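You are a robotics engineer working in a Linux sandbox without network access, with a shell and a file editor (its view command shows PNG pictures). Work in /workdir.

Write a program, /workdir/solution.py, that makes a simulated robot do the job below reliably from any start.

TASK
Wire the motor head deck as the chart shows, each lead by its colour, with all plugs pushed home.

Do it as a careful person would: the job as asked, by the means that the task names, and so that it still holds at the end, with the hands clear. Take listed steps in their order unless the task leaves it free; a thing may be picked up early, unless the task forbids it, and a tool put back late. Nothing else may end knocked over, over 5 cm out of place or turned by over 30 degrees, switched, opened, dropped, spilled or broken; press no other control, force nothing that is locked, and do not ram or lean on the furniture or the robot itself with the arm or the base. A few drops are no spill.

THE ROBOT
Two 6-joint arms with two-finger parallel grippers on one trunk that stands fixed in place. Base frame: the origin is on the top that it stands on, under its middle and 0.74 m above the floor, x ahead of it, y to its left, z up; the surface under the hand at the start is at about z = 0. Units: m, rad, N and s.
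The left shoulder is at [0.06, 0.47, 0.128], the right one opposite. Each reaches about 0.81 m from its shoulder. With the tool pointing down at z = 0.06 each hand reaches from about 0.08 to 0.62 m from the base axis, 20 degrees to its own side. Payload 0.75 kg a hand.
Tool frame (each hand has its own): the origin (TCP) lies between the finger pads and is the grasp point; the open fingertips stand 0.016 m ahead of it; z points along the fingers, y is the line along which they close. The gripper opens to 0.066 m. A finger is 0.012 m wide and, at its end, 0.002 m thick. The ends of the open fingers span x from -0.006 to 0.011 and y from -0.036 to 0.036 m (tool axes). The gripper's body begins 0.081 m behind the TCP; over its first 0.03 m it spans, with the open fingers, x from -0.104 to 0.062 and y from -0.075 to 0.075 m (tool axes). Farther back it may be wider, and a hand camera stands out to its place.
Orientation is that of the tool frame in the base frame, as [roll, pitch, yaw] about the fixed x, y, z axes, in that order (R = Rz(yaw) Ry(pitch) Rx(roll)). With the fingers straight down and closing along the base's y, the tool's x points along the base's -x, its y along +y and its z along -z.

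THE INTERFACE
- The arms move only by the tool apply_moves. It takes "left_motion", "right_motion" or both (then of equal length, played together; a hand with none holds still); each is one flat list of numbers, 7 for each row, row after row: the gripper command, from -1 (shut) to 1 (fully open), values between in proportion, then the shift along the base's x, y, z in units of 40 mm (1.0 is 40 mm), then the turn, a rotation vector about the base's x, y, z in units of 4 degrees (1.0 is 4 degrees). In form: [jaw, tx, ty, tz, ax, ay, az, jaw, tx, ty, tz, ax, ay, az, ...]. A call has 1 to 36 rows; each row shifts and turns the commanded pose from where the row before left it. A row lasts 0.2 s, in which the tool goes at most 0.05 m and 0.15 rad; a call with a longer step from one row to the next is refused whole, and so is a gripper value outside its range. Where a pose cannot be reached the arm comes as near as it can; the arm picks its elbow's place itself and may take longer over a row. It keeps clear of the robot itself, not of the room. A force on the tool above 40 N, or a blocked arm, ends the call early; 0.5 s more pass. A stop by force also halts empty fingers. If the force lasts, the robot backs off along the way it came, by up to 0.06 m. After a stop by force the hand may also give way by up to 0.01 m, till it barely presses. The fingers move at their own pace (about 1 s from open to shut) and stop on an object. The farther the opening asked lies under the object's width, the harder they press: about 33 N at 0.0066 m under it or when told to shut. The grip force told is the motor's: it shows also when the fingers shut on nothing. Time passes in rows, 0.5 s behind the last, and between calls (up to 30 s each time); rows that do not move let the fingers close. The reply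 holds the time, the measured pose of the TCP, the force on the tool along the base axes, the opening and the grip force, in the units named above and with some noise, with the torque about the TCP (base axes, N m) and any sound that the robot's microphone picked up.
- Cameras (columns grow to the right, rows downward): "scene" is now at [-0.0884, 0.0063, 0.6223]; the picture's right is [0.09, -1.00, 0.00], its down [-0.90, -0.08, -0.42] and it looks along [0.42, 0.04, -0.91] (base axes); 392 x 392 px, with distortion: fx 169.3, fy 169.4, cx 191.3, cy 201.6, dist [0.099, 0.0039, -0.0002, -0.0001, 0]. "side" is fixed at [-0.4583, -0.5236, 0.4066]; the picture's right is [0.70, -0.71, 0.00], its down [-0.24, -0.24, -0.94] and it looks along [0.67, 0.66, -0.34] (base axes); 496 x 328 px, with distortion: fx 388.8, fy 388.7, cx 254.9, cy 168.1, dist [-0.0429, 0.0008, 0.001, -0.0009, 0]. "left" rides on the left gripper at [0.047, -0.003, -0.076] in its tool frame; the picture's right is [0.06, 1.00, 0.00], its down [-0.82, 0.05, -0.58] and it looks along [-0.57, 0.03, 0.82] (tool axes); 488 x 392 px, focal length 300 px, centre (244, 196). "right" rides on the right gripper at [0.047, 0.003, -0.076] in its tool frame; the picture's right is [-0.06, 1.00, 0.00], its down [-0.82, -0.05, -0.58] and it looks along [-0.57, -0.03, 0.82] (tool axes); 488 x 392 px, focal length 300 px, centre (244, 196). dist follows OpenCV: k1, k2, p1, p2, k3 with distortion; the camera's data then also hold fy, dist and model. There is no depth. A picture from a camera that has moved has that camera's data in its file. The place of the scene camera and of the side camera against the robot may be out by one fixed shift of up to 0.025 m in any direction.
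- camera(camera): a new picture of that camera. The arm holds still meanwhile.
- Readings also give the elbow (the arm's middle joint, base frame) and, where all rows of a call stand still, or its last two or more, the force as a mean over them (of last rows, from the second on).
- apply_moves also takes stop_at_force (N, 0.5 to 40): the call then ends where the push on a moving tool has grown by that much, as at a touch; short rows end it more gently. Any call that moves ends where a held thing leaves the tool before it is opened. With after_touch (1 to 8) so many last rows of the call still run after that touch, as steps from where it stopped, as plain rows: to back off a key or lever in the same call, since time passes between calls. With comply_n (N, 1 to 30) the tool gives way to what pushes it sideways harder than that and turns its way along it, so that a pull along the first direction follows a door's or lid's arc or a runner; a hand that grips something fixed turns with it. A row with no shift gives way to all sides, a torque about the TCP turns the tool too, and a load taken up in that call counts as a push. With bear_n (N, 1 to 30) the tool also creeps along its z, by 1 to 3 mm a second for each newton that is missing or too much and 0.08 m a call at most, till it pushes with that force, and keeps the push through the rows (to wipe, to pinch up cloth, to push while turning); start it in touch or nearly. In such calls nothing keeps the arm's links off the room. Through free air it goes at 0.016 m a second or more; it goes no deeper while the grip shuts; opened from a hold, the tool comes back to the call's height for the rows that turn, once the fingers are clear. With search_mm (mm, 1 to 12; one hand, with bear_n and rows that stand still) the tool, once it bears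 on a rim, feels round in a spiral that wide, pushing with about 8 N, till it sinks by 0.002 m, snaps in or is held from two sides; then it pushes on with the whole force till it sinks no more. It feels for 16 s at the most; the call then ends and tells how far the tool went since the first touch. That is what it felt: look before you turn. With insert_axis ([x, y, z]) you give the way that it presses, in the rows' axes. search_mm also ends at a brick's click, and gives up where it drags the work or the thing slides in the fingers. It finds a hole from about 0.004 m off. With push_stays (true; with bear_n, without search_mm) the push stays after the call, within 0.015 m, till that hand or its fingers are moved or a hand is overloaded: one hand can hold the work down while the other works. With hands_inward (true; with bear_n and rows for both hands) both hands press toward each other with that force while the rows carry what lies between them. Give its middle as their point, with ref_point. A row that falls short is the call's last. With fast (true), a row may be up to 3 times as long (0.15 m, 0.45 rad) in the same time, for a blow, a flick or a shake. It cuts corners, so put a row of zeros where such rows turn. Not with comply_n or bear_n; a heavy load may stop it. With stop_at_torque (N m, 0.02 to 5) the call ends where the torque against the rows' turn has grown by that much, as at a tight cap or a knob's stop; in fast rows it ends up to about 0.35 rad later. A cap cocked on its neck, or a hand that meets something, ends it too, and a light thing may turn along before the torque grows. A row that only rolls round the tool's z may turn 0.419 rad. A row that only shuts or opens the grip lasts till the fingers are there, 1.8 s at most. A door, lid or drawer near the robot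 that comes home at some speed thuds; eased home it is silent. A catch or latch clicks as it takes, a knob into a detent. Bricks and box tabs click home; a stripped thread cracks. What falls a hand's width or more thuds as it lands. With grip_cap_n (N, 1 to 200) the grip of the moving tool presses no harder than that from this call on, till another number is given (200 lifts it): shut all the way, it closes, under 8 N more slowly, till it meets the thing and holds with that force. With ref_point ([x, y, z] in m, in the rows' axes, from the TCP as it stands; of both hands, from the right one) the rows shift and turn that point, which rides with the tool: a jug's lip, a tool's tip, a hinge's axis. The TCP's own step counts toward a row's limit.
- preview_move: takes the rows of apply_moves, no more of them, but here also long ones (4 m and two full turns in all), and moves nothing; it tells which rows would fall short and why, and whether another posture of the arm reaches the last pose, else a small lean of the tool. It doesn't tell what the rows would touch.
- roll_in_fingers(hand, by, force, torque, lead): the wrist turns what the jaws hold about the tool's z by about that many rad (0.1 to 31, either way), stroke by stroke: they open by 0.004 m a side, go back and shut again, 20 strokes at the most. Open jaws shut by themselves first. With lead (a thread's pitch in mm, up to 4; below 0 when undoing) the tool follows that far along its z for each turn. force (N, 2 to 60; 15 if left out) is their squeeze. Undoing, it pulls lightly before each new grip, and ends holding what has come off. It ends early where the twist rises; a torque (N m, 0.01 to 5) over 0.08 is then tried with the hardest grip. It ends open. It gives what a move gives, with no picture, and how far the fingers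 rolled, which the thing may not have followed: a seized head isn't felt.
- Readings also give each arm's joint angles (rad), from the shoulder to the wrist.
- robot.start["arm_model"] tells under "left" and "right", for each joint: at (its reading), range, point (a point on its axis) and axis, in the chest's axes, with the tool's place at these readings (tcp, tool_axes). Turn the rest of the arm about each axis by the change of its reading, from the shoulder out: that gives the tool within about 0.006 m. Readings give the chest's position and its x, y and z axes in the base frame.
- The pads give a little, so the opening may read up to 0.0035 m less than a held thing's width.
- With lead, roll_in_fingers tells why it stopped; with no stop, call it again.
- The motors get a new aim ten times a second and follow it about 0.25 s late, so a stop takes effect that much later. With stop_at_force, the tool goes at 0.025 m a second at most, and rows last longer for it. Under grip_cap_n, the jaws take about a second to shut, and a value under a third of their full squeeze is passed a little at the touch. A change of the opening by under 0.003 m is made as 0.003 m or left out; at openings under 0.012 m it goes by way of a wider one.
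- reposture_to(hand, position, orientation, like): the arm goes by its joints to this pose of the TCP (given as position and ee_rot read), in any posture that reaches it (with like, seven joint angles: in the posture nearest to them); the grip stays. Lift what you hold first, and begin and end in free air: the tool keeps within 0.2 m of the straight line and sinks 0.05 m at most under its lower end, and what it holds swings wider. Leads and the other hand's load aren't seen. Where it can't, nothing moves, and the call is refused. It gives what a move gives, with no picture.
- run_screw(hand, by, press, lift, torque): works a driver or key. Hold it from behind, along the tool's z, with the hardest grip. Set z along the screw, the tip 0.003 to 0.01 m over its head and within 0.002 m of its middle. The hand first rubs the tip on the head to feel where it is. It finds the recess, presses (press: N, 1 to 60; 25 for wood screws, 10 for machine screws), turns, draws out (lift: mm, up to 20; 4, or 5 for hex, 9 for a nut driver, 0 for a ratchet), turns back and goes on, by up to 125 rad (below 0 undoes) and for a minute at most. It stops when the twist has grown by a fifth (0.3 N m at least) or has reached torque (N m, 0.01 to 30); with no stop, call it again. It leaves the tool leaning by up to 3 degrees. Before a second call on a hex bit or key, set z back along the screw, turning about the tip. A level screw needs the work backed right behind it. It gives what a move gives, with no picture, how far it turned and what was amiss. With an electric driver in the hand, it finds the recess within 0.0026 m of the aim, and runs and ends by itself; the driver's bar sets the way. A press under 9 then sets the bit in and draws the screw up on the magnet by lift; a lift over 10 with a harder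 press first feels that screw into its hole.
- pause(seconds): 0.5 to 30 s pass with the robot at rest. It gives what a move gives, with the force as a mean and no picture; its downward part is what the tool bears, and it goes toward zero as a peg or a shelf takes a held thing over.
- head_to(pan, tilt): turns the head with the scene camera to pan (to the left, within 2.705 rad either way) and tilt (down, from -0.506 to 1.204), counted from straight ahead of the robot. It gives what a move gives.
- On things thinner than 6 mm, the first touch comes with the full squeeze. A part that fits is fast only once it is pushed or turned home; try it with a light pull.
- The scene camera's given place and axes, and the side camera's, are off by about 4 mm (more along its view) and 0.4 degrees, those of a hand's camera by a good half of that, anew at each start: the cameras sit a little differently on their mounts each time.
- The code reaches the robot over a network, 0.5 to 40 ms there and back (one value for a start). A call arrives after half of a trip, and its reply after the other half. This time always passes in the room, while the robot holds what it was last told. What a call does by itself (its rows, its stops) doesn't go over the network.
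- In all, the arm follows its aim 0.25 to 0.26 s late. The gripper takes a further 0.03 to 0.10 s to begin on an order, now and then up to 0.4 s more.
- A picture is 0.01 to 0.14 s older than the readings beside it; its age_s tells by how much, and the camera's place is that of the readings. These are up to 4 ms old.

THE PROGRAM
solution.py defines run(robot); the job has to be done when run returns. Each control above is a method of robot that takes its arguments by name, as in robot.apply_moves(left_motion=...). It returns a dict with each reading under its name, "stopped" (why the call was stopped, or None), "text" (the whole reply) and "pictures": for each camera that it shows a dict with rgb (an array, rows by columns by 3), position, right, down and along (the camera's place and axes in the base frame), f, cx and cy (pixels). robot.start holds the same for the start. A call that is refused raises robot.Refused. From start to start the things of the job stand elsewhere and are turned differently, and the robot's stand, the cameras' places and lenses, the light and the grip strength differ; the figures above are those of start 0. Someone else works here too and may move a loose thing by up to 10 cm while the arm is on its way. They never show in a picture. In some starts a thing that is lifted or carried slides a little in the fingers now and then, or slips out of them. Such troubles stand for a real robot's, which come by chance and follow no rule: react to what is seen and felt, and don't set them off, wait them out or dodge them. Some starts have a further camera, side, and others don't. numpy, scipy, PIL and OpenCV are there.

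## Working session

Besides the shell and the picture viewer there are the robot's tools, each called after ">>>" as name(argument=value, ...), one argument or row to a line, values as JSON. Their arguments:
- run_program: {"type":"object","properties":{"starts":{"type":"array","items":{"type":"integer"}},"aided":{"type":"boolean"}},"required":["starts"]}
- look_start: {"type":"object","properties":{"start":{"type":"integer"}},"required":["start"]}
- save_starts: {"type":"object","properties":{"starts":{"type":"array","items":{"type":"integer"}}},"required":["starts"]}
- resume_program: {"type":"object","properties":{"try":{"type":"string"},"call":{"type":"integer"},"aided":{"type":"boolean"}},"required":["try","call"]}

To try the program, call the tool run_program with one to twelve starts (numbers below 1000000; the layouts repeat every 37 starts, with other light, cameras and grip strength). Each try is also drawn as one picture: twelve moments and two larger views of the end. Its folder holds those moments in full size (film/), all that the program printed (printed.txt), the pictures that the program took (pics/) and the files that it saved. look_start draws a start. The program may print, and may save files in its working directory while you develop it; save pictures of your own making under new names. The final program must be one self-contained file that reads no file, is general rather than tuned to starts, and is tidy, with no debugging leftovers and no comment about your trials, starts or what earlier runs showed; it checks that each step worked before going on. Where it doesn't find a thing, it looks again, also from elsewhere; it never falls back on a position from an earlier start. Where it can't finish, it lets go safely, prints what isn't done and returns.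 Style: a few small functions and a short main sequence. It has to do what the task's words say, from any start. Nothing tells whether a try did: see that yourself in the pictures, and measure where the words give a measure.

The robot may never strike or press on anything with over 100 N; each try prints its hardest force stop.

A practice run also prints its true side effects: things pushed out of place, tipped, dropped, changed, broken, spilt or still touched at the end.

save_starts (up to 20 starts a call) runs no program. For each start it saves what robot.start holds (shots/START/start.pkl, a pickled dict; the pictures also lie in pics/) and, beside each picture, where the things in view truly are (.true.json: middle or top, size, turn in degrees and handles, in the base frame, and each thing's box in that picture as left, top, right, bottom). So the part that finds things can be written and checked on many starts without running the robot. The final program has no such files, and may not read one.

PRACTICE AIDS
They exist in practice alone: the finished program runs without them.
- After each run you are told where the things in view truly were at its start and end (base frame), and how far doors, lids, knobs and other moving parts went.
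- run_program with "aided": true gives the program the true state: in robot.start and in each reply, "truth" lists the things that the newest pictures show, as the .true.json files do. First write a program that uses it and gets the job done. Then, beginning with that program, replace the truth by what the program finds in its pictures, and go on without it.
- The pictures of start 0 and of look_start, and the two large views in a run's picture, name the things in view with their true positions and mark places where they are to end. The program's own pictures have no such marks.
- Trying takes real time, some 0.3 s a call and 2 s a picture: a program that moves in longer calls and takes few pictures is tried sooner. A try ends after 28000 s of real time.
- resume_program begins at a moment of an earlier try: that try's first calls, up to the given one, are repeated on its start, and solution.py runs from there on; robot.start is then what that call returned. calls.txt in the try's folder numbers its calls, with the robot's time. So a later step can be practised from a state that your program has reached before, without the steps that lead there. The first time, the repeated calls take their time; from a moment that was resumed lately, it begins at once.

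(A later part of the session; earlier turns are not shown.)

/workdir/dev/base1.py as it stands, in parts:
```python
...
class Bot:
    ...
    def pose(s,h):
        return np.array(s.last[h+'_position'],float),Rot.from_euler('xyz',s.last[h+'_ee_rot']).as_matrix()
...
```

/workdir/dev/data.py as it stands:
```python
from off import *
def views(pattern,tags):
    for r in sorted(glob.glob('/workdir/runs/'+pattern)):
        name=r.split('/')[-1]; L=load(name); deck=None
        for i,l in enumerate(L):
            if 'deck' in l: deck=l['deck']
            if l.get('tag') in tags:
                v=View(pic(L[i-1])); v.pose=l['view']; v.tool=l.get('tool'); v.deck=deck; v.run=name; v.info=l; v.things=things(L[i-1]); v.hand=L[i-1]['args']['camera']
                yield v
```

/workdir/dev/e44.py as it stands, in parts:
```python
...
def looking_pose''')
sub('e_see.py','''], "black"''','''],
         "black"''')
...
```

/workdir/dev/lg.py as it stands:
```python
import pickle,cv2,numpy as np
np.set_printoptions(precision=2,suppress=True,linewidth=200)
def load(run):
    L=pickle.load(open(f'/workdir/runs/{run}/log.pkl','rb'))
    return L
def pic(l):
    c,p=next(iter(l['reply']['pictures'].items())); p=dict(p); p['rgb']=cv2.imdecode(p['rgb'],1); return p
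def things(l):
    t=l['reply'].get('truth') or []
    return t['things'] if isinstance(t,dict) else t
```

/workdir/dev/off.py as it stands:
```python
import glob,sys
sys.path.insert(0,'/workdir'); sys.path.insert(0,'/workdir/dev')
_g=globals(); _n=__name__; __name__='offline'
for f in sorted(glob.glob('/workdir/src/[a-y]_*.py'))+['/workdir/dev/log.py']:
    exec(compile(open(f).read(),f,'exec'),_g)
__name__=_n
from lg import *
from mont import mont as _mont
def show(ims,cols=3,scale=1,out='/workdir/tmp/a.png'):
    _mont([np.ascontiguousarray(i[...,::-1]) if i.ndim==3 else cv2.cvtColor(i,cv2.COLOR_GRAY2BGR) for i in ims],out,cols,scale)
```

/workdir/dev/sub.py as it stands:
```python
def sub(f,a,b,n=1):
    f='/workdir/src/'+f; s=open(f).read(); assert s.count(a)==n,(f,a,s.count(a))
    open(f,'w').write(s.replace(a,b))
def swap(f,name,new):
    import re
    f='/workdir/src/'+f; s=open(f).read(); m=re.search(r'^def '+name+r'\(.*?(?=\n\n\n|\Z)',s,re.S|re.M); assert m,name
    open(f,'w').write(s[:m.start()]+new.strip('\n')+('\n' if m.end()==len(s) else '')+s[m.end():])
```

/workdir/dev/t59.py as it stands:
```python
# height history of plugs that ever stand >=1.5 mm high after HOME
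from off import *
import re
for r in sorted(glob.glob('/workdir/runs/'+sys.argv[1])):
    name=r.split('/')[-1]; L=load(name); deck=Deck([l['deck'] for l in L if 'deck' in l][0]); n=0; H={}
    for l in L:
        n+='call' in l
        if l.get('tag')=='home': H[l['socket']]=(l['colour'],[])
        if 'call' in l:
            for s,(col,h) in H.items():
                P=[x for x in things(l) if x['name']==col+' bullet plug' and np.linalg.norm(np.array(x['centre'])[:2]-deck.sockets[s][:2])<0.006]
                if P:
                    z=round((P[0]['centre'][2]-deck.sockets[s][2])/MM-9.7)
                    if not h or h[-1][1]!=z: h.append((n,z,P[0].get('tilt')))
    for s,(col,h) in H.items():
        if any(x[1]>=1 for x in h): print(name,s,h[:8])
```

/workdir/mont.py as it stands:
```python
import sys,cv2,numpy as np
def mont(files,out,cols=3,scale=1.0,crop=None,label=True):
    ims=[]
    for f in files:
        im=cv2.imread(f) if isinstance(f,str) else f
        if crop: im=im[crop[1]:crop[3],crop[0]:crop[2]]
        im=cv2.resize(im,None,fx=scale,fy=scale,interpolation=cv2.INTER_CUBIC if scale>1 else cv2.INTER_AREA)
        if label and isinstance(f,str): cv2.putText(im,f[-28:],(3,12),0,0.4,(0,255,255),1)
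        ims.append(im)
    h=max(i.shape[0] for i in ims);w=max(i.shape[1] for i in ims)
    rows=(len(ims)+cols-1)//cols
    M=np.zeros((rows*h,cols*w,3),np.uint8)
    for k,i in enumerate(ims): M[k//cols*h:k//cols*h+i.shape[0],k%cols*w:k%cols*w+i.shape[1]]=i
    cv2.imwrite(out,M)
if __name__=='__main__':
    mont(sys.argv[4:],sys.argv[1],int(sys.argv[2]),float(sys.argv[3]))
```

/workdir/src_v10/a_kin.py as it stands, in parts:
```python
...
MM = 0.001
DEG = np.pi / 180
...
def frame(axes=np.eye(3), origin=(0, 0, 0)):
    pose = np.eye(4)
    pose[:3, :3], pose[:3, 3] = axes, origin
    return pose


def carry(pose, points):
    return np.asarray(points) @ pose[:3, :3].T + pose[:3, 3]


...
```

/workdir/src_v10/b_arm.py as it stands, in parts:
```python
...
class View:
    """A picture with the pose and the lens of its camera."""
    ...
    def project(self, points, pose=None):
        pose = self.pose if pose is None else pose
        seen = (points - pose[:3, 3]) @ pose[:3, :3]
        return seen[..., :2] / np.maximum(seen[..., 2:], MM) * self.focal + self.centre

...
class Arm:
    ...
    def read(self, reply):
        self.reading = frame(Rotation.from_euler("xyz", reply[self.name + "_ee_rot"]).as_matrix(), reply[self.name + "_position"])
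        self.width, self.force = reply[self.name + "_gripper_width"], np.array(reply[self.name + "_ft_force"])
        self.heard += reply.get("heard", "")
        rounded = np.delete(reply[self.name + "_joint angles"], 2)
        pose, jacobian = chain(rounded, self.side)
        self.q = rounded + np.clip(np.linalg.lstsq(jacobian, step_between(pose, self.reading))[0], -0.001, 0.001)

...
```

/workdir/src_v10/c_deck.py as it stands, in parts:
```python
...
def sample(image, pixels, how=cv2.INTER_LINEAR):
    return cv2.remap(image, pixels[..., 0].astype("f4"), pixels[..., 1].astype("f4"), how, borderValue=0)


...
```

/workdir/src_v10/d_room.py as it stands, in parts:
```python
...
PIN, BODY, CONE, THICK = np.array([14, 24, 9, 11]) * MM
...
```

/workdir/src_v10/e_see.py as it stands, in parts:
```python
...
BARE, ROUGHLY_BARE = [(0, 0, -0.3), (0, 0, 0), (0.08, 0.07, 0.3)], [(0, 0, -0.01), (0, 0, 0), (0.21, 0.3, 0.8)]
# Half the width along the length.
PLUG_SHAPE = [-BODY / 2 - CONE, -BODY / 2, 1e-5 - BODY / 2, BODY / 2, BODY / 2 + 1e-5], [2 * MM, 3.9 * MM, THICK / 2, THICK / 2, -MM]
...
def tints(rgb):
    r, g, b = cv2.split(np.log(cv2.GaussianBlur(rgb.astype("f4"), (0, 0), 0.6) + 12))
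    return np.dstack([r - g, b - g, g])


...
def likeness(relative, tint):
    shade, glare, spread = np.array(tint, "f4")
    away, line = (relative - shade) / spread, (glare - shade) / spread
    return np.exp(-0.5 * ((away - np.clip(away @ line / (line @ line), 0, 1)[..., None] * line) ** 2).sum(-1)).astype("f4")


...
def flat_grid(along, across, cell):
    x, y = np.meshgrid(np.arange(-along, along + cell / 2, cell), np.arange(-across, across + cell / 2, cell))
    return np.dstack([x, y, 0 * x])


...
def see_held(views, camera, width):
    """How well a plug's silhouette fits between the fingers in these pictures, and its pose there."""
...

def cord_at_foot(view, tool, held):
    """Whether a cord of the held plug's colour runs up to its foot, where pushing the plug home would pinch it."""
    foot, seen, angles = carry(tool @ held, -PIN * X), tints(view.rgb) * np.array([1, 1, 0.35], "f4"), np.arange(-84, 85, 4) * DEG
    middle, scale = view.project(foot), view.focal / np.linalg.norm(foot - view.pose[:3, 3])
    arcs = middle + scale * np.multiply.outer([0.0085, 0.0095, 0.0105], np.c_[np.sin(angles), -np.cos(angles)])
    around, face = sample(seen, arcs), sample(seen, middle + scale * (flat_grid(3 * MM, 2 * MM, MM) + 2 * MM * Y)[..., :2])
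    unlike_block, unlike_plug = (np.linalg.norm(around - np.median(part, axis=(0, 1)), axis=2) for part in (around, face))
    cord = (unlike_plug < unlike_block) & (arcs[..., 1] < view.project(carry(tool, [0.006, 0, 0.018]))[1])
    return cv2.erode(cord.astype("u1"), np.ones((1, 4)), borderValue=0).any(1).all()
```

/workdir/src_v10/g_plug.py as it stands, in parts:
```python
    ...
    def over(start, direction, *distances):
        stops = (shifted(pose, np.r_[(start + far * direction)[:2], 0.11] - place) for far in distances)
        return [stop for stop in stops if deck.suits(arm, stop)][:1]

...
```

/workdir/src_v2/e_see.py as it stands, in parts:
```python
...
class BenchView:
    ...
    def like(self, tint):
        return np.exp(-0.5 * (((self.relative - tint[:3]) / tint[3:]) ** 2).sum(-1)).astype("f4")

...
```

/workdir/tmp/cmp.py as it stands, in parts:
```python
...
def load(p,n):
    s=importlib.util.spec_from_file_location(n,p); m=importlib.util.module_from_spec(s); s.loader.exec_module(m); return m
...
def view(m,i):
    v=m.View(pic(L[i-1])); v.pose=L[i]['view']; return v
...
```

View /workdir/tmp/a.png

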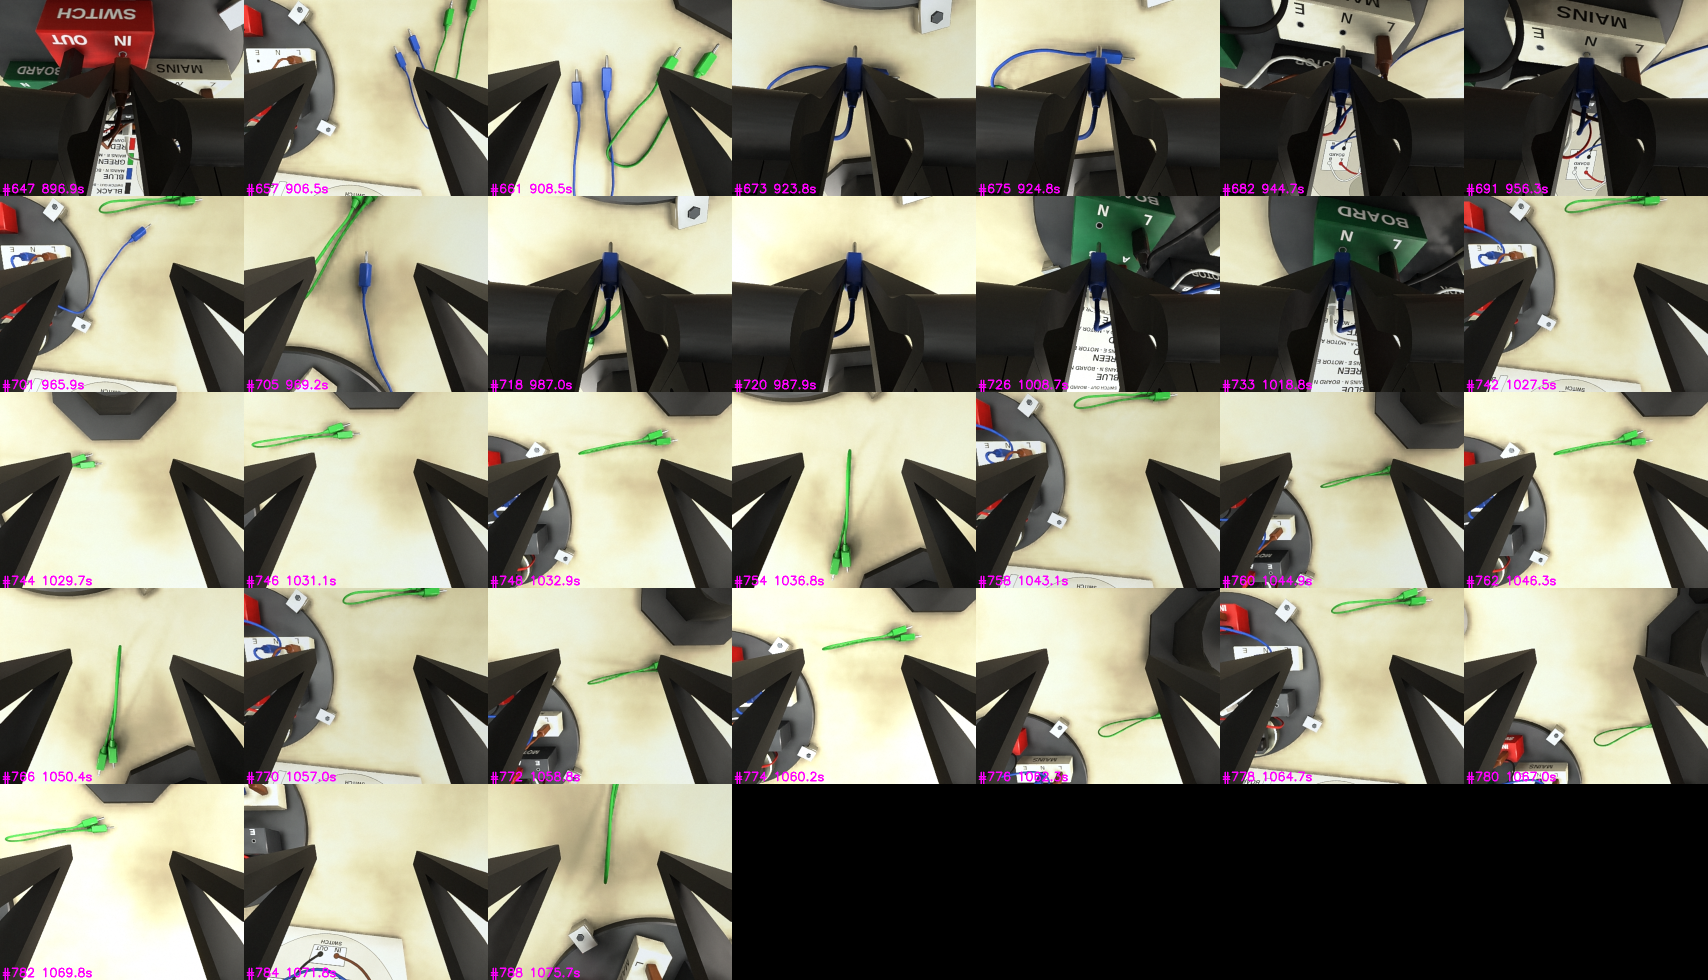

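```bash
cd /workdir/dev; cat > t103.py <<'EOF'
# pin-in pictures of tries without a log, and of batch 044, added to the set
from data import *
import json
D=pickle.load(open('../tmp/entered.pkl','rb'))[:146]
for v in views('044*',['over','entered']):
    if v.info['tag']=='over': over=v; continue
    D.append(dict(run=v.run,socket=over.info['socket'],colour=over.info['colour'],held=over.info['held'],tool=v.tool,pose=v.pose,rgb=v.rgb,focal=v.focal,centre=v.centre))
def mount(hand):
    s=1 if hand=='left' else -1
    u,_,w=np.linalg.svd(np.c_[[0.06*s,1,0],[-0.82,0.05*s,-0.58],[-0.57,0.03*s,0.82]]); return frame(u@w,[0.047,-0.003*s,-0.076])
for run in sorted(glob.glob('/workdir/runs/04[56]*')):
    F=[f for f in sorted(glob.glob(run+'/pics/*.png'),key=lambda f:int(f.split('/')[-1].split('_')[0])) if '/000_' not in f]
    J=[json.load(open(f[:-3]+'json')) for f in F]; P=np.array([j['position'] for j in J])
    def V(i): return View(dict(J[i],rgb=cv2.imread(F[i])[...,::-1].copy()))
    for i in range(30,len(F)):
        d=P[i]-P[i-1]
        if np.hypot(*d[:2])<0.01 and -0.032<d[2]<-0.012 and P[i,2]<0.145:
            hand=F[i].split('_')[-1][:-4]; M=mount(hand); vs=[V(i-3),V(i-2)]
            s,held=max((see_held(vs,M,w) for w in (0.01,0.0125)),key=lambda f:f[0]); v=V(i)
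            if s>4: D.append(dict(run=run.split('/')[-1],socket=F[i].split('/')[-1],colour='',held=held,tool=np.eye(4),pose=M,rgb=v.rgb,focal=v.focal,centre=v.centre))
            else: print('skip',F[i],s)
pickle.dump(D,open('../tmp/entered2.pkl','wb')); print(len(D),[i for i,d in enumerate(D) if d['socket']=='587_left.png'])
import collections; print(collections.Counter(d['run'] for d in D[146:]))
EOF
time python3 t103.py
```

```text
skip /workdir/runs/045_start28/pics/327_right.png 3.9023705240917748
321 [317]
Counter({'046_start29': 16, '044_start40': 13, '044_start43': 13, '045_start25': 13, '046_start32': 13, '044_start39': 12, '044_start46': 12, '045_start26': 12, '045_start27': 12, '045_start28': 12, '046_start30': 12, '046_start31': 12, '046_start33': 12, '045_start24': 11})
real	0m46.363s
user	0m43.774s
sys	0m1.728s
```

```bash
cd /workdir/dev; cat > t104.py <<'EOF'
from off import *
D=pickle.load(open('../tmp/entered2.pkl','rb'))
def score(view, tool, held, dbg):
    foot, seen, angles = carry(tool @ held, -PIN * X), tints(view.rgb) * np.array([1, 1, 0.35], "f4"), np.arange(-84, 85, 4) * DEG
    middle, scale = view.project(foot), view.focal / np.linalg.norm(foot - view.pose[:3, 3])
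    arcs = middle + scale * np.multiply.outer([0.0085, 0.0095, 0.0105], np.c_[np.sin(angles), -np.cos(angles)])
    around = sample(seen, arcs)
    unlike = np.linalg.norm(around - np.median(around, axis=(0, 1)), axis=2)*(arcs[..., 1] < view.project(carry(tool, [0.006, 0, 0.018]))[1])
    dbg+=[arcs,unlike>0.3,middle]
    return cv2.erode(unlike.astype('f4'), np.ones((1, 4)), borderValue=0).max(1).min()
R=[]
for i,d in enumerate(D):
    v=View.__new__(View); v.rgb,v.pose,v.focal,v.centre=d['rgb'],d['pose'],d['focal'],d['centre']; dbg=[]
    s=score(v,d['tool'],d['held'],dbg); arcs,like,m=dbg; old=cord_at_foot(v,d['tool'],d['held'])
    im=(255*(v.rgb/255.)**0.7).astype('u1'); im=cv2.resize(cv2.copyMakeBorder(im,60,0,0,0,0),None,fx=2,fy=2,interpolation=cv2.INTER_CUBIC)
    for p,l in zip(arcs.reshape(-1,2),like.ravel()): cv2.circle(im,(int(p[0]*2+1),int((p[1]+60)*2+1)),0,(255,255,0) if l else (0,255,255),-1)
    u,w=(m*2).astype(int); im=im[w+120-90:w+120+70,u-85:u+85].copy(); cv2.putText(im,'%d %.2f%s'%(i,s,'*'*int(old)),(2,155),0,0.6,(255,0,255),2); R.append((s,i,im,old))
R.sort(key=lambda r:-r[0]); print([(i,round(float(s),2)) for s,i,_,old in R if old]); print({i:round(float(s),2) for s,i,*_ in R if i in (38,62,78,138,139,142,143,144,145,317)})
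print(np.histogram([r[0] for r in R],np.arange(0,1.01,0.1))[0])
show([r[2] for r in R[:60]],10,1)
EOF
python3 t104.py
```

```text
[(52, 1.04), (53, 1.03), (30, 0.98), (51, 0.97), (46, 0.95), (140, 0.92), (47, 0.92), (259, 0.9), (141, 0.9), (260, 0.76), (80, 0.76), (273, 0.76), (142, 0.68), (143, 0.67), (13, 0.61), (139, 0.6), (144, 0.6), (138, 0.59), (145, 0.58), (38, 0.57), (36, 0.57), (43, 0.53), (62, 0.51), (90, 0.5), (21, 0.49), (244, 0.44), (305, 0.43), (123, 0.43), (209, 0.43), (78, 0.32), (37, 0.32), (201, 0.28), (264, 0.24), (265, 0.23), (263, 0.12)]
{317: 1.0, 142: 0.68, 143: 0.67, 139: 0.6, 144: 0.6, 138: 0.59, 145: 0.58, 38: 0.57, 62: 0.51, 78: 0.32}
[ 54 161  33   7   8  18   9  10   3  11]
```

View /workdir/tmp/a.png

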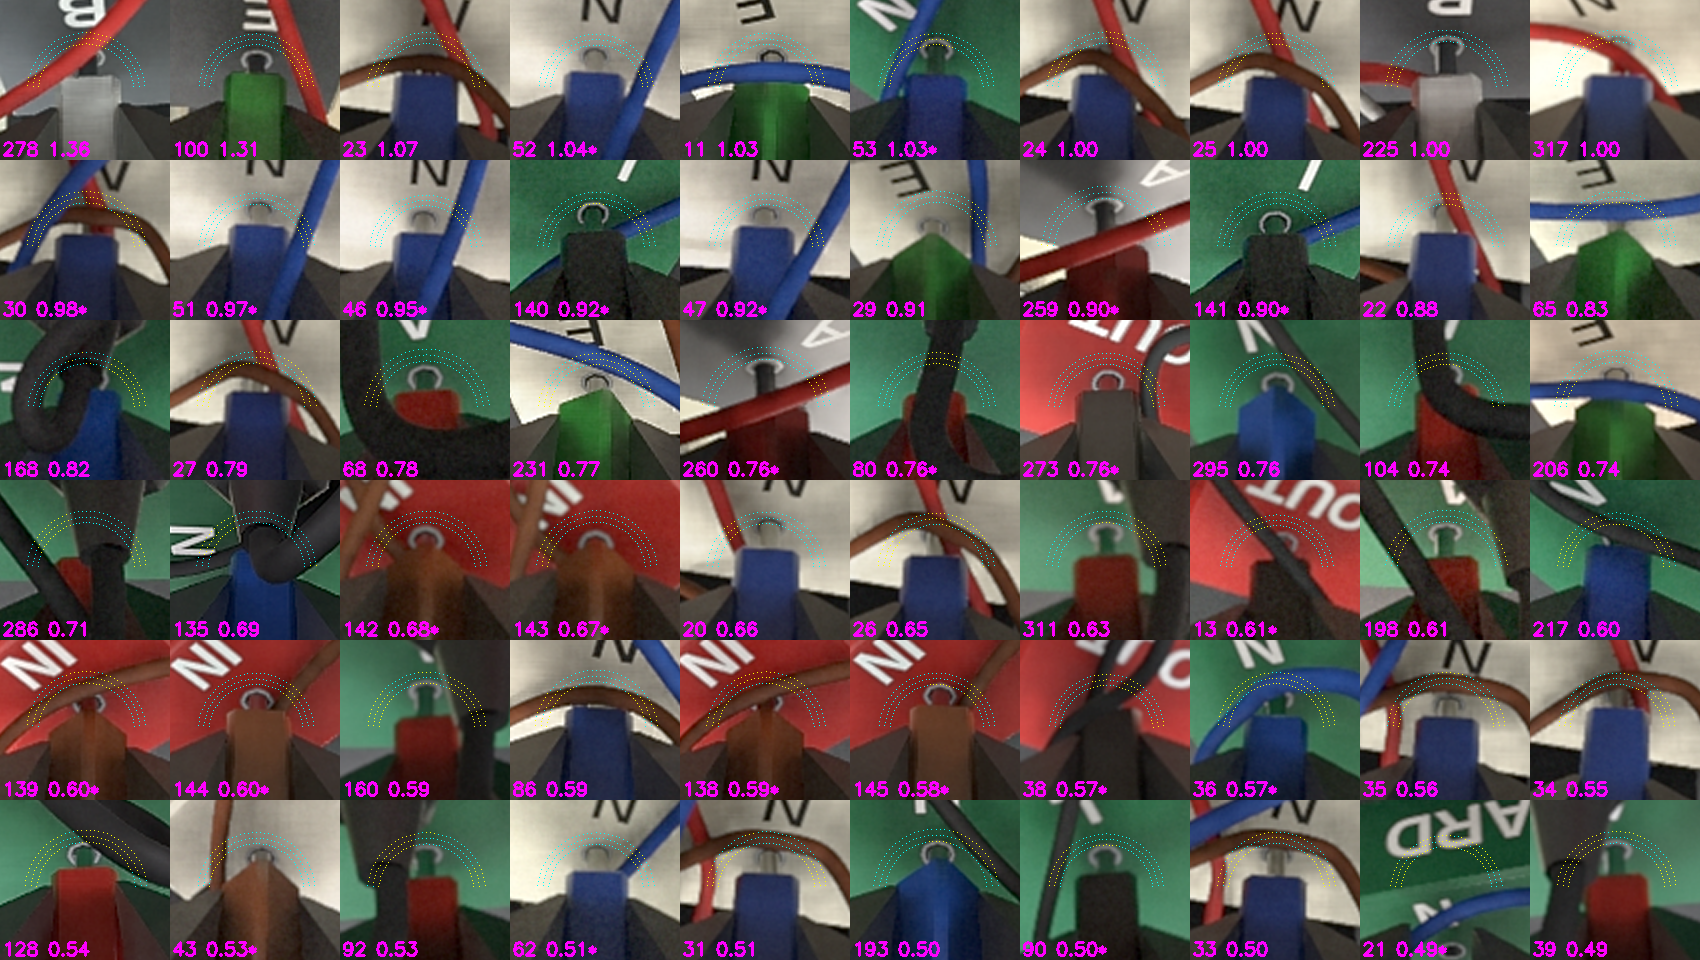

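```bash
cd /workdir/dev; python3 - <<'EOF'
from off import *
D=pickle.load(open('../tmp/entered2.pkl','rb'))
print([(i,D[i]['run'],D[i]['socket']) for i in (225,278,100,23,22,20,11,206,86,140,141,53,36,217,273,231,65,29,193,43)])
run='/workdir/runs/045_start26/pics/'
F=sorted(glob.glob(run+'*.png'),key=lambda f:int(f.split('/')[-1].split('_')[0])); i=F.index(run+D[225]['socket'])
def crop(f,x,y,w,h,s):
    im=cv2.imread(f)[...,::-1]; im=(255*(im/255.)**0.75).astype('u1'); c=cv2.resize(im[y:y+h,x:x+w],None,fx=s,fy=s,interpolation=cv2.INTER_CUBIC); cv2.putText(c,f.split('/')[-1],(4,20),0,0.7,(255,0,255),2); return c
ims=[crop(F[i-1],160,30,160,140,3),crop(F[i],160,30,160,140,3)]+[crop(f,x,y,96,84,5) for f,(x,y) in zip(F[-4:],[(130,220),(130,220),(230,220),(230,220)])]
show(ims,3,1)
EOF
```

```text
[(225, '045_start26', '558_right.png'), (278, '046_start30', '420_right.png'), (100, '043_start49', 'MOTOR E'), (23, '043_start39', 'MAINS N'), (22, '043_start39', 'MAINS N'), (20, '043_start39', 'MAINS N'), (11, '043_start37', 'MAINS E'), (206, '045_start24', '817_left.png'), (86, '043_start46', 'MAINS N'), (140, '040_start50', 'BOARD L'), (141, '040_start50', 'BOARD L'), (53, '043_start40', 'BOARD N'), (36, '043_start39', 'BOARD N'), (217, '045_start25', '617_left.png'), (273, '046_start30', '167_right.png'), (231, '045_start26', '828_left.png'), (65, '043_start43', 'MAINS E'), (29, '043_start39', 'MAINS E'), (193, '044_start46', 'BOARD N'), (43, '043_start40', 'MAINS L')]
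```

View /workdir/tmp/a.png

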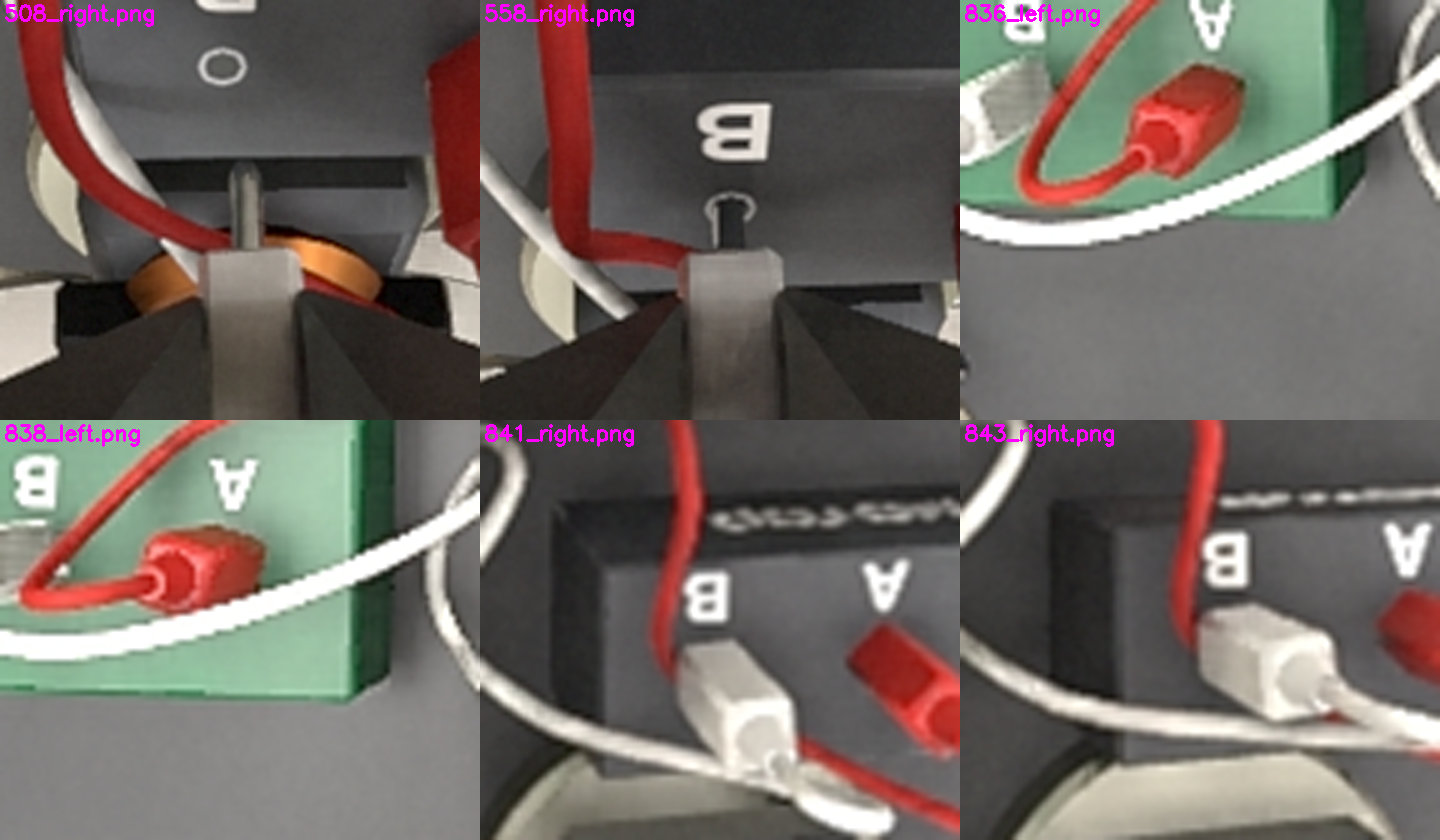

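```bash
cd /workdir; python3 dev/t59.py '04[34]*' 2>/dev/null | tail -5; cd dev; python3 t59.py '04[34]*' | tail; grep -e over -e HOME -e FAILED ../runs/043_start39/notes.txt | cut -c1-120 | tail -42
```

```text
043_start39 BOARD A [(309, 0, 1), (340, 1, 3)]
043_start40 SWITCH OUT [(154, 2, 0)]
043_start43 MAINS N [(483, 1, 2), (512, 2, 1)]
043_start46 BOARD L [(109, 2, 2)]
043_start92 BOARD N [(523, 0, 2), (612, 1, 2)]
043_start39 BOARD A [(309, 0, 1), (340, 1, 3)]
043_start40 SWITCH OUT [(154, 2, 0)]
043_start43 MAINS N [(483, 1, 2), (512, 2, 1)]
043_start46 BOARD L [(109, 2, 2)]
043_start92 BOARD N [(523, 0, 2), (612, 1, 2)]
 711.1 #519 over MAINS N 0.84 [-1.  -0.6] (array([299.,  72.,  82.]), -79.0, 1)
 725.2 #532 HOME (array([298.,  72.,  50.]), -78.0, 0)
 734.8 #542 blue hover 0.95 [-0.77 -1.6 ] 116 crowd 0.0
 779.5 #571 over BOARD N 0.97 [-0.8 -0.4] (array([310., -89.,  81.]), 75.0, 0)
 816.0 #614 FAILED (array([297., -88.,  57.]), 75.0, 72)
 850.9 #636 blue hover 0.78 [ 0.22 -1.4 ] -36 crowd 0.42
 912.1 #676 over MAINS N 0.96 [-0.8 -0.4] (array([298.,  71.,  82.]), -79.0, 2)
 928.9 #693 HOME (array([298.,  71.,  51.]), -79.0, 1)
 979.1 #727 over MAINS N 0.83 [-1.  -0.6] (array([297.,  71.,  83.]), -80.0, 2)
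 993.8 #741 HOME (array([298.,  72.,  51.]), -79.0, 1)
1044.0 #775 over MAINS N 0.51 [1.8 1.6] (array([299.,  73.,  79.]), -79.0, 2)
1058.0 #788 HOME (array([298.,  72.,  50.]), -78.0, 1)
1108.0 #822 over MAINS N 0.53 [ 0.6 -4. ] (array([297.,  73.,  80.]), -79.0, 1)
1121.2 #834 HOME (array([298.,  72.,  51.]), -79.0, 1)
1171.8 #868 over MAINS N 0.5 [4.  2.8] (array([297.,  72.,  79.]), -79.0, 1)
1186.2 #881 HOME (array([298.,  72.,  52.]), -79.0, 1)
1234.0 #912 over MAINS N 0.49 [-2.  4.] (array([299.,  73.,  77.]), -79.0, 0)
1259.1 #940 HOME (array([298.,  72.,  51.]), -79.0, 2)
1267.3 #950 green hover 0.95 [-0.11 -0.7 ] -144 crowd 0.0
1301.7 #972 over MOTOR E 0.84 [-0.6  0. ] (array([371.,  89.,  94.]), -80.0, 1)
1315.2 #984 HOME (array([370.,  88.,  64.]), -80.0, 1)
1325.4 #994 green hover 0.9 [-0.43 -0.25] 120 crowd 0.0
1362.3 #1014 over MAINS E 0.67 [-0.4 -0.2] (array([299.,  40.,  81.]), -156.0, 0)
1388.2 #1043 HOME (array([297.,  40.,  50.]), -156.0, 2)
1478.1 #1111 over MAINS N 0.71 [-0.8 -0.6] (array([299.,  74.,  77.]), -79.0, 3)
1492.8 #1125 HOME (array([298.,  72.,  53.]), -80.0, 1)
1505.0 #1135 blue hover 0.79 [-0.52 -0.86] 62 crowd 0.49
1566.1 #1176 over MAINS N 0.64 [-0.6 -0.2] (array([300.,  73.,  78.]), -78.0, 1)
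1580.3 #1189 HOME (array([298.,  72.,  50.]), -79.0, 1)
1629.8 #1223 over MAINS N 0.96 [-0.8 -0.6] (array([298.,  72.,  81.]), -79.0, 1)
1643.2 #1235 HOME (array([298.,  72.,  50.]), -79.0, 1)
1692.1 #1267 over MAINS N 0.96 [-1.4 -0.6] (array([298.,  73.,  79.]), -78.0, 1)
1704.8 #1278 HOME (array([298.,  72.,  50.]), -79.0, 1)
1754.4 #1312 over MAINS N 0.97 [-0.8 -0.4] (array([298.,  72.,  79.]), -79.0, 1)
1767.7 #1324 HOME (array([298.,  71.,  50.]), -80.0, 2)
1817.4 #1358 over MAINS N 0.65 [-0.6 -0.2] (array([299.,  71.,  82.]), -79.0, 1)
1831.4 #1371 HOME (array([298.,  72.,  50.]), -79.0, 0)
1846.2 #1382 blue hover 0.82 [ 3.85 -3.1 ] -13 crowd 0.38
1871.2 #1397 blue hover 0.78 [ 0.07 -1.12] 30 crowd 0.18
1931.2 #1446 blue hover 0.78 [-0.39 -1.07] 47 crowd 0.2
1973.9 #1470 over BOARD N 0.97 [-1.4 -0.2] (array([307., -91.,  78.]), 75.0, 1)
1996.1 #1494 HOME (array([308., -89.,  50.]), 73.0, 0)
```

```bash
cd /workdir/dev; cat > t105.py <<'EOF'
from off import *
D=pickle.load(open('../tmp/entered2.pkl','rb'))
def score(view, tool, held, dbg):
    foot, seen = carry(tool @ held, -PIN * X), tints(view.rgb) * np.array([1, 1, 0.35], "f4")
    middle, scale = view.project(foot), view.focal / np.linalg.norm(foot - view.pose[:3, 3])
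    def arcs(radii, angles):
        return middle + scale * np.multiply.outer(np.array(radii) * MM, np.c_[np.sin(angles * DEG), -np.cos(angles * DEG)])
    tips = view.project(carry(tool, [0.006, 0, 0.018]))[1]
    wide = arcs([8.5, 9.5, 10.5], np.arange(-84, 85, 4)); A=np.arange(-96, 97, 4); near = arcs([RAD, RAD+1], A)
    face = sample(seen, middle + scale * (flat_grid(4 * MM, 4 * MM, MM) + 2.5 * MM * Y)[..., :2])
    block, plug = np.median(sample(seen, wide), axis=(0, 1)), np.median(face, axis=(0, 1))
    def odd(c): return np.sqrt(-2*np.log(likeness(c, (block, plug, (1, 1, 1)))+1e-9))
    unlike = odd(sample(seen, near)) * (near[..., 1] < tips) * (abs(A) > 35)
    dbg+=[near,unlike>0.3,middle,(odd(face)>0.3).mean()]
    return cv2.erode(unlike.astype('f4'), np.ones((1, 3)), borderValue=0).max(1).min()
R=[]; RAD=float(sys.argv[1])
for i,d in enumerate(D):
    v=View.__new__(View); v.rgb,v.pose,v.focal,v.centre=d['rgb'],d['pose'],d['focal'],d['centre']; dbg=[]
    s=score(v,d['tool'],d['held'],dbg); arcs,like,m,front=dbg; old=cord_at_foot(v,d['tool'],d['held'])
    im=(255*(v.rgb/255.)**0.7).astype('u1'); im=cv2.resize(cv2.copyMakeBorder(im,60,0,0,0,0),None,fx=2,fy=2,interpolation=cv2.INTER_CUBIC)
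    for p,l in zip(arcs.reshape(-1,2),like.ravel()): cv2.circle(im,(int(p[0]*2+1),int((p[1]+60)*2+1)),0,(255,255,0) if l else (0,255,255),-1)
    u,w=(m*2).astype(int); im=im[w+120-90:w+120+70,u-85:u+85].copy(); cv2.putText(im,'%d %.2f%s %.2f'%(i,s,'*'*int(old),front),(2,155),0,0.55,(255,0,255),2); R.append((s,i,im,old))
R.sort(key=lambda r:-r[0]); print({i:round(float(s),2) for s,i,*_ in R if i in (20,22,23,24,25,26,27,30,31,140,141,225,317)})
print(np.histogram([r[0] for r in R],np.arange(0,1.01,0.1))[0])
show([r[2] for r in R[:50]],10,1)
EOF
python3 t105.py 7.2
```

```text
{20: 1.18, 225: 1.14, 140: 0.9, 141: 0.87, 23: 0.76, 25: 0.63, 24: 0.63, 26: 0.61, 31: 0.54, 27: 0.52, 30: 0.52, 317: 0.39, 22: 0.17}
[ 75 153  38  19   7  10   5   3   4   2]
```

View /workdir/tmp/a.png

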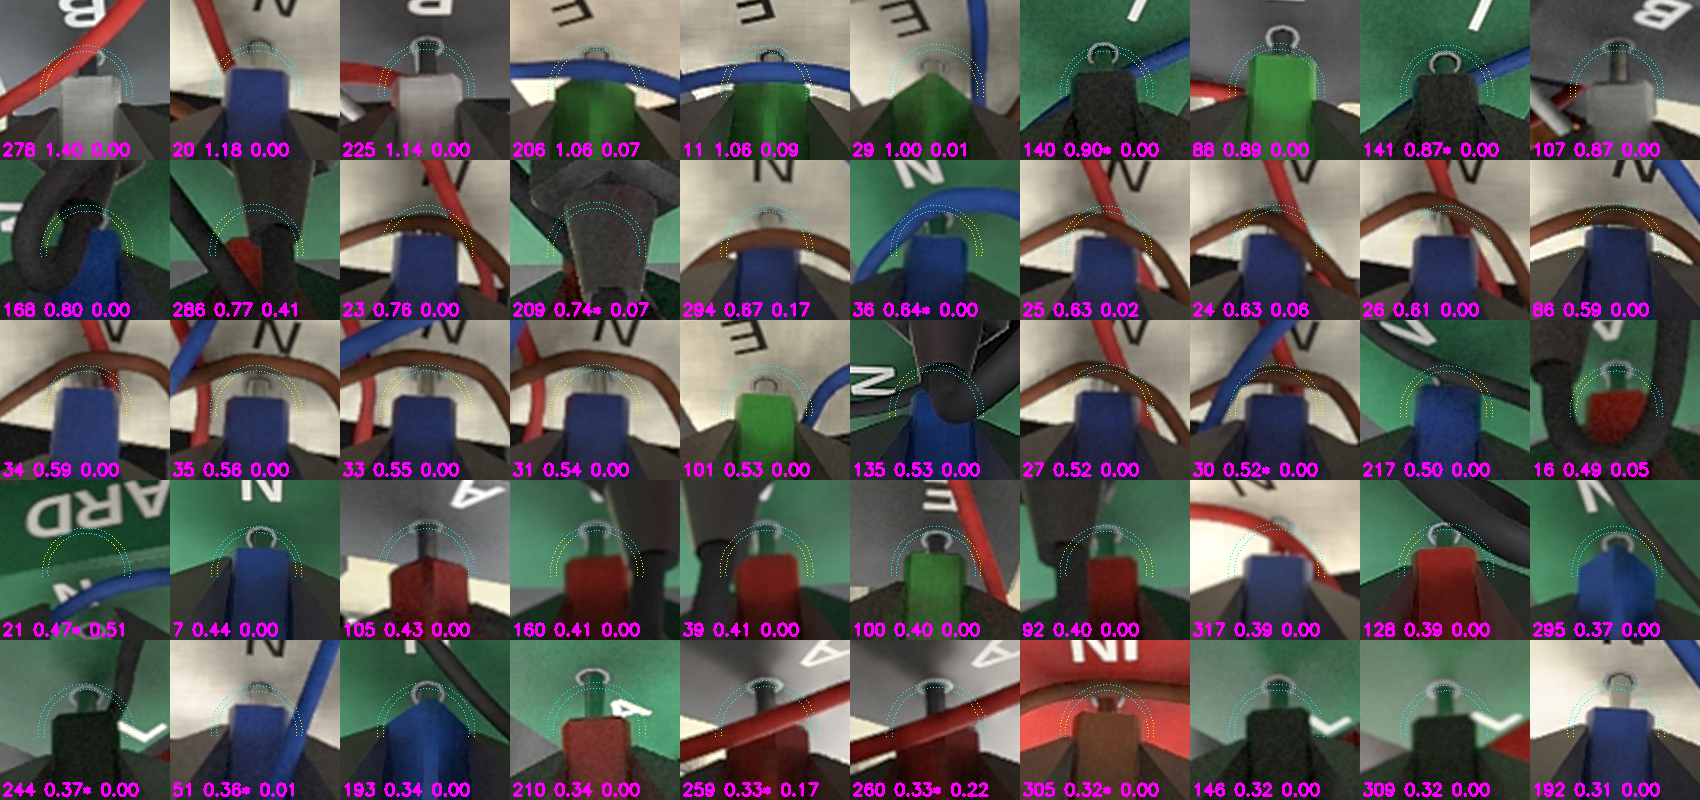

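```bash
cd /workdir/dev; cat > e45.py <<'EOF'
from sub import *
swap('e_see.py','cord_at_foot','''
def cord_at_foot(view, tool, held):
    """Whether a cord of the held plug's colour or of a vivid one runs up to its foot, where pushing it home would pinch the cord."""
    def arcs(*radii):
        return middle + scale * np.multiply.outer(radii, np.c_[np.sin(angles), -np.cos(angles)])

    def crosses(cord, pixels):
        before_fingers = pixels[..., 1] < view.project(carry(tool, [0.006, 0, 0.018]))[1]
        return cv2.erode((cord & before_fingers).astype("u1"), np.ones((1, 4)), borderValue=0).any(1).all()

    foot, seen, angles = carry(tool @ held, -PIN * X), tints(view.rgb) * np.array([1, 1, 0.35], "f4"), np.arange(-84, 85, 4) * DEG
    middle, scale = view.project(foot), view.focal * MM / np.linalg.norm(foot - view.pose[:3, 3])
    near, far, face = arcs(7, 8), arcs(8.5, 9.5, 10.5), middle + scale * (flat_grid(3, 2, 1) + 2 * Y)[..., :2]
    block, plug = (np.median(sample(seen, pixels), axis=(0, 1)) for pixels in (arcs(*range(7, 15)), face))
    own = np.linalg.norm(sample(seen, far) - plug, axis=2) < np.linalg.norm(sample(seen, far) - block, axis=2)
    return crosses(own, far) or any(crosses(sample(seen, near) @ hue > 1, near) for hue in VIVID if max(block @ hue, plug @ hue) < 0.7)
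''')
sub('e_see.py','''# Half the width along the length.''','''# A tint is plainly reddish, blue or green where its product with one of these is over 1.
VIVID = np.array([[2, 0, 0], [0, 2.7, 0], [-2, 0, 0]])
# Half the width along the length.''')
EOF
python3 e45.py; cat > t106.py <<'EOF'
from off import *
import types
old=types.ModuleType('old'); exec("".join(open(f).read() for f in sorted(glob.glob('/workdir/src_v10/[a-y]_*.py'))),old.__dict__)
D=pickle.load(open('../tmp/entered2.pkl','rb')); ims=[]; N=[]; O=[]
for i,d in enumerate(D):
    v=View.__new__(View); v.rgb,v.pose,v.focal,v.centre=d['rgb'],d['pose'],d['focal'],d['centre']
    n,o=cord_at_foot(v,d['tool'],d['held']),old.cord_at_foot(v,d['tool'],d['held']); N+=[i]*int(n); O+=[i]*int(o)
    if n or o:
        m=v.project(carry(d['tool']@d['held'],-PIN*X))
        im=(255*(v.rgb/255.)**0.7).astype('u1'); im=cv2.resize(cv2.copyMakeBorder(im,60,0,0,0,0),None,fx=1.6,fy=1.6,interpolation=cv2.INTER_CUBIC)
        u,w=(m*1.6).astype(int); im=im[w+96-72:w+96+56,u-68:u+68].copy(); cv2.putText(im,'%d %s%s'%(i,'N'*int(n),'O'*int(o)),(2,124),0,0.55,(255,0,255),2); ims.append(im)
print(len(N),len(O),'new',sorted(set(N)-set(O)),'lost',sorted(set(O)-set(N)))
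show(ims,12,1)
EOF
python3 t106.py
```

```text
58 35 new [11, 16, 20, 22, 23, 24, 25, 26, 27, 29, 34, 39, 65, 86, 128, 158, 160, 198, 206, 225, 278, 286, 311, 317] lost [263]
```

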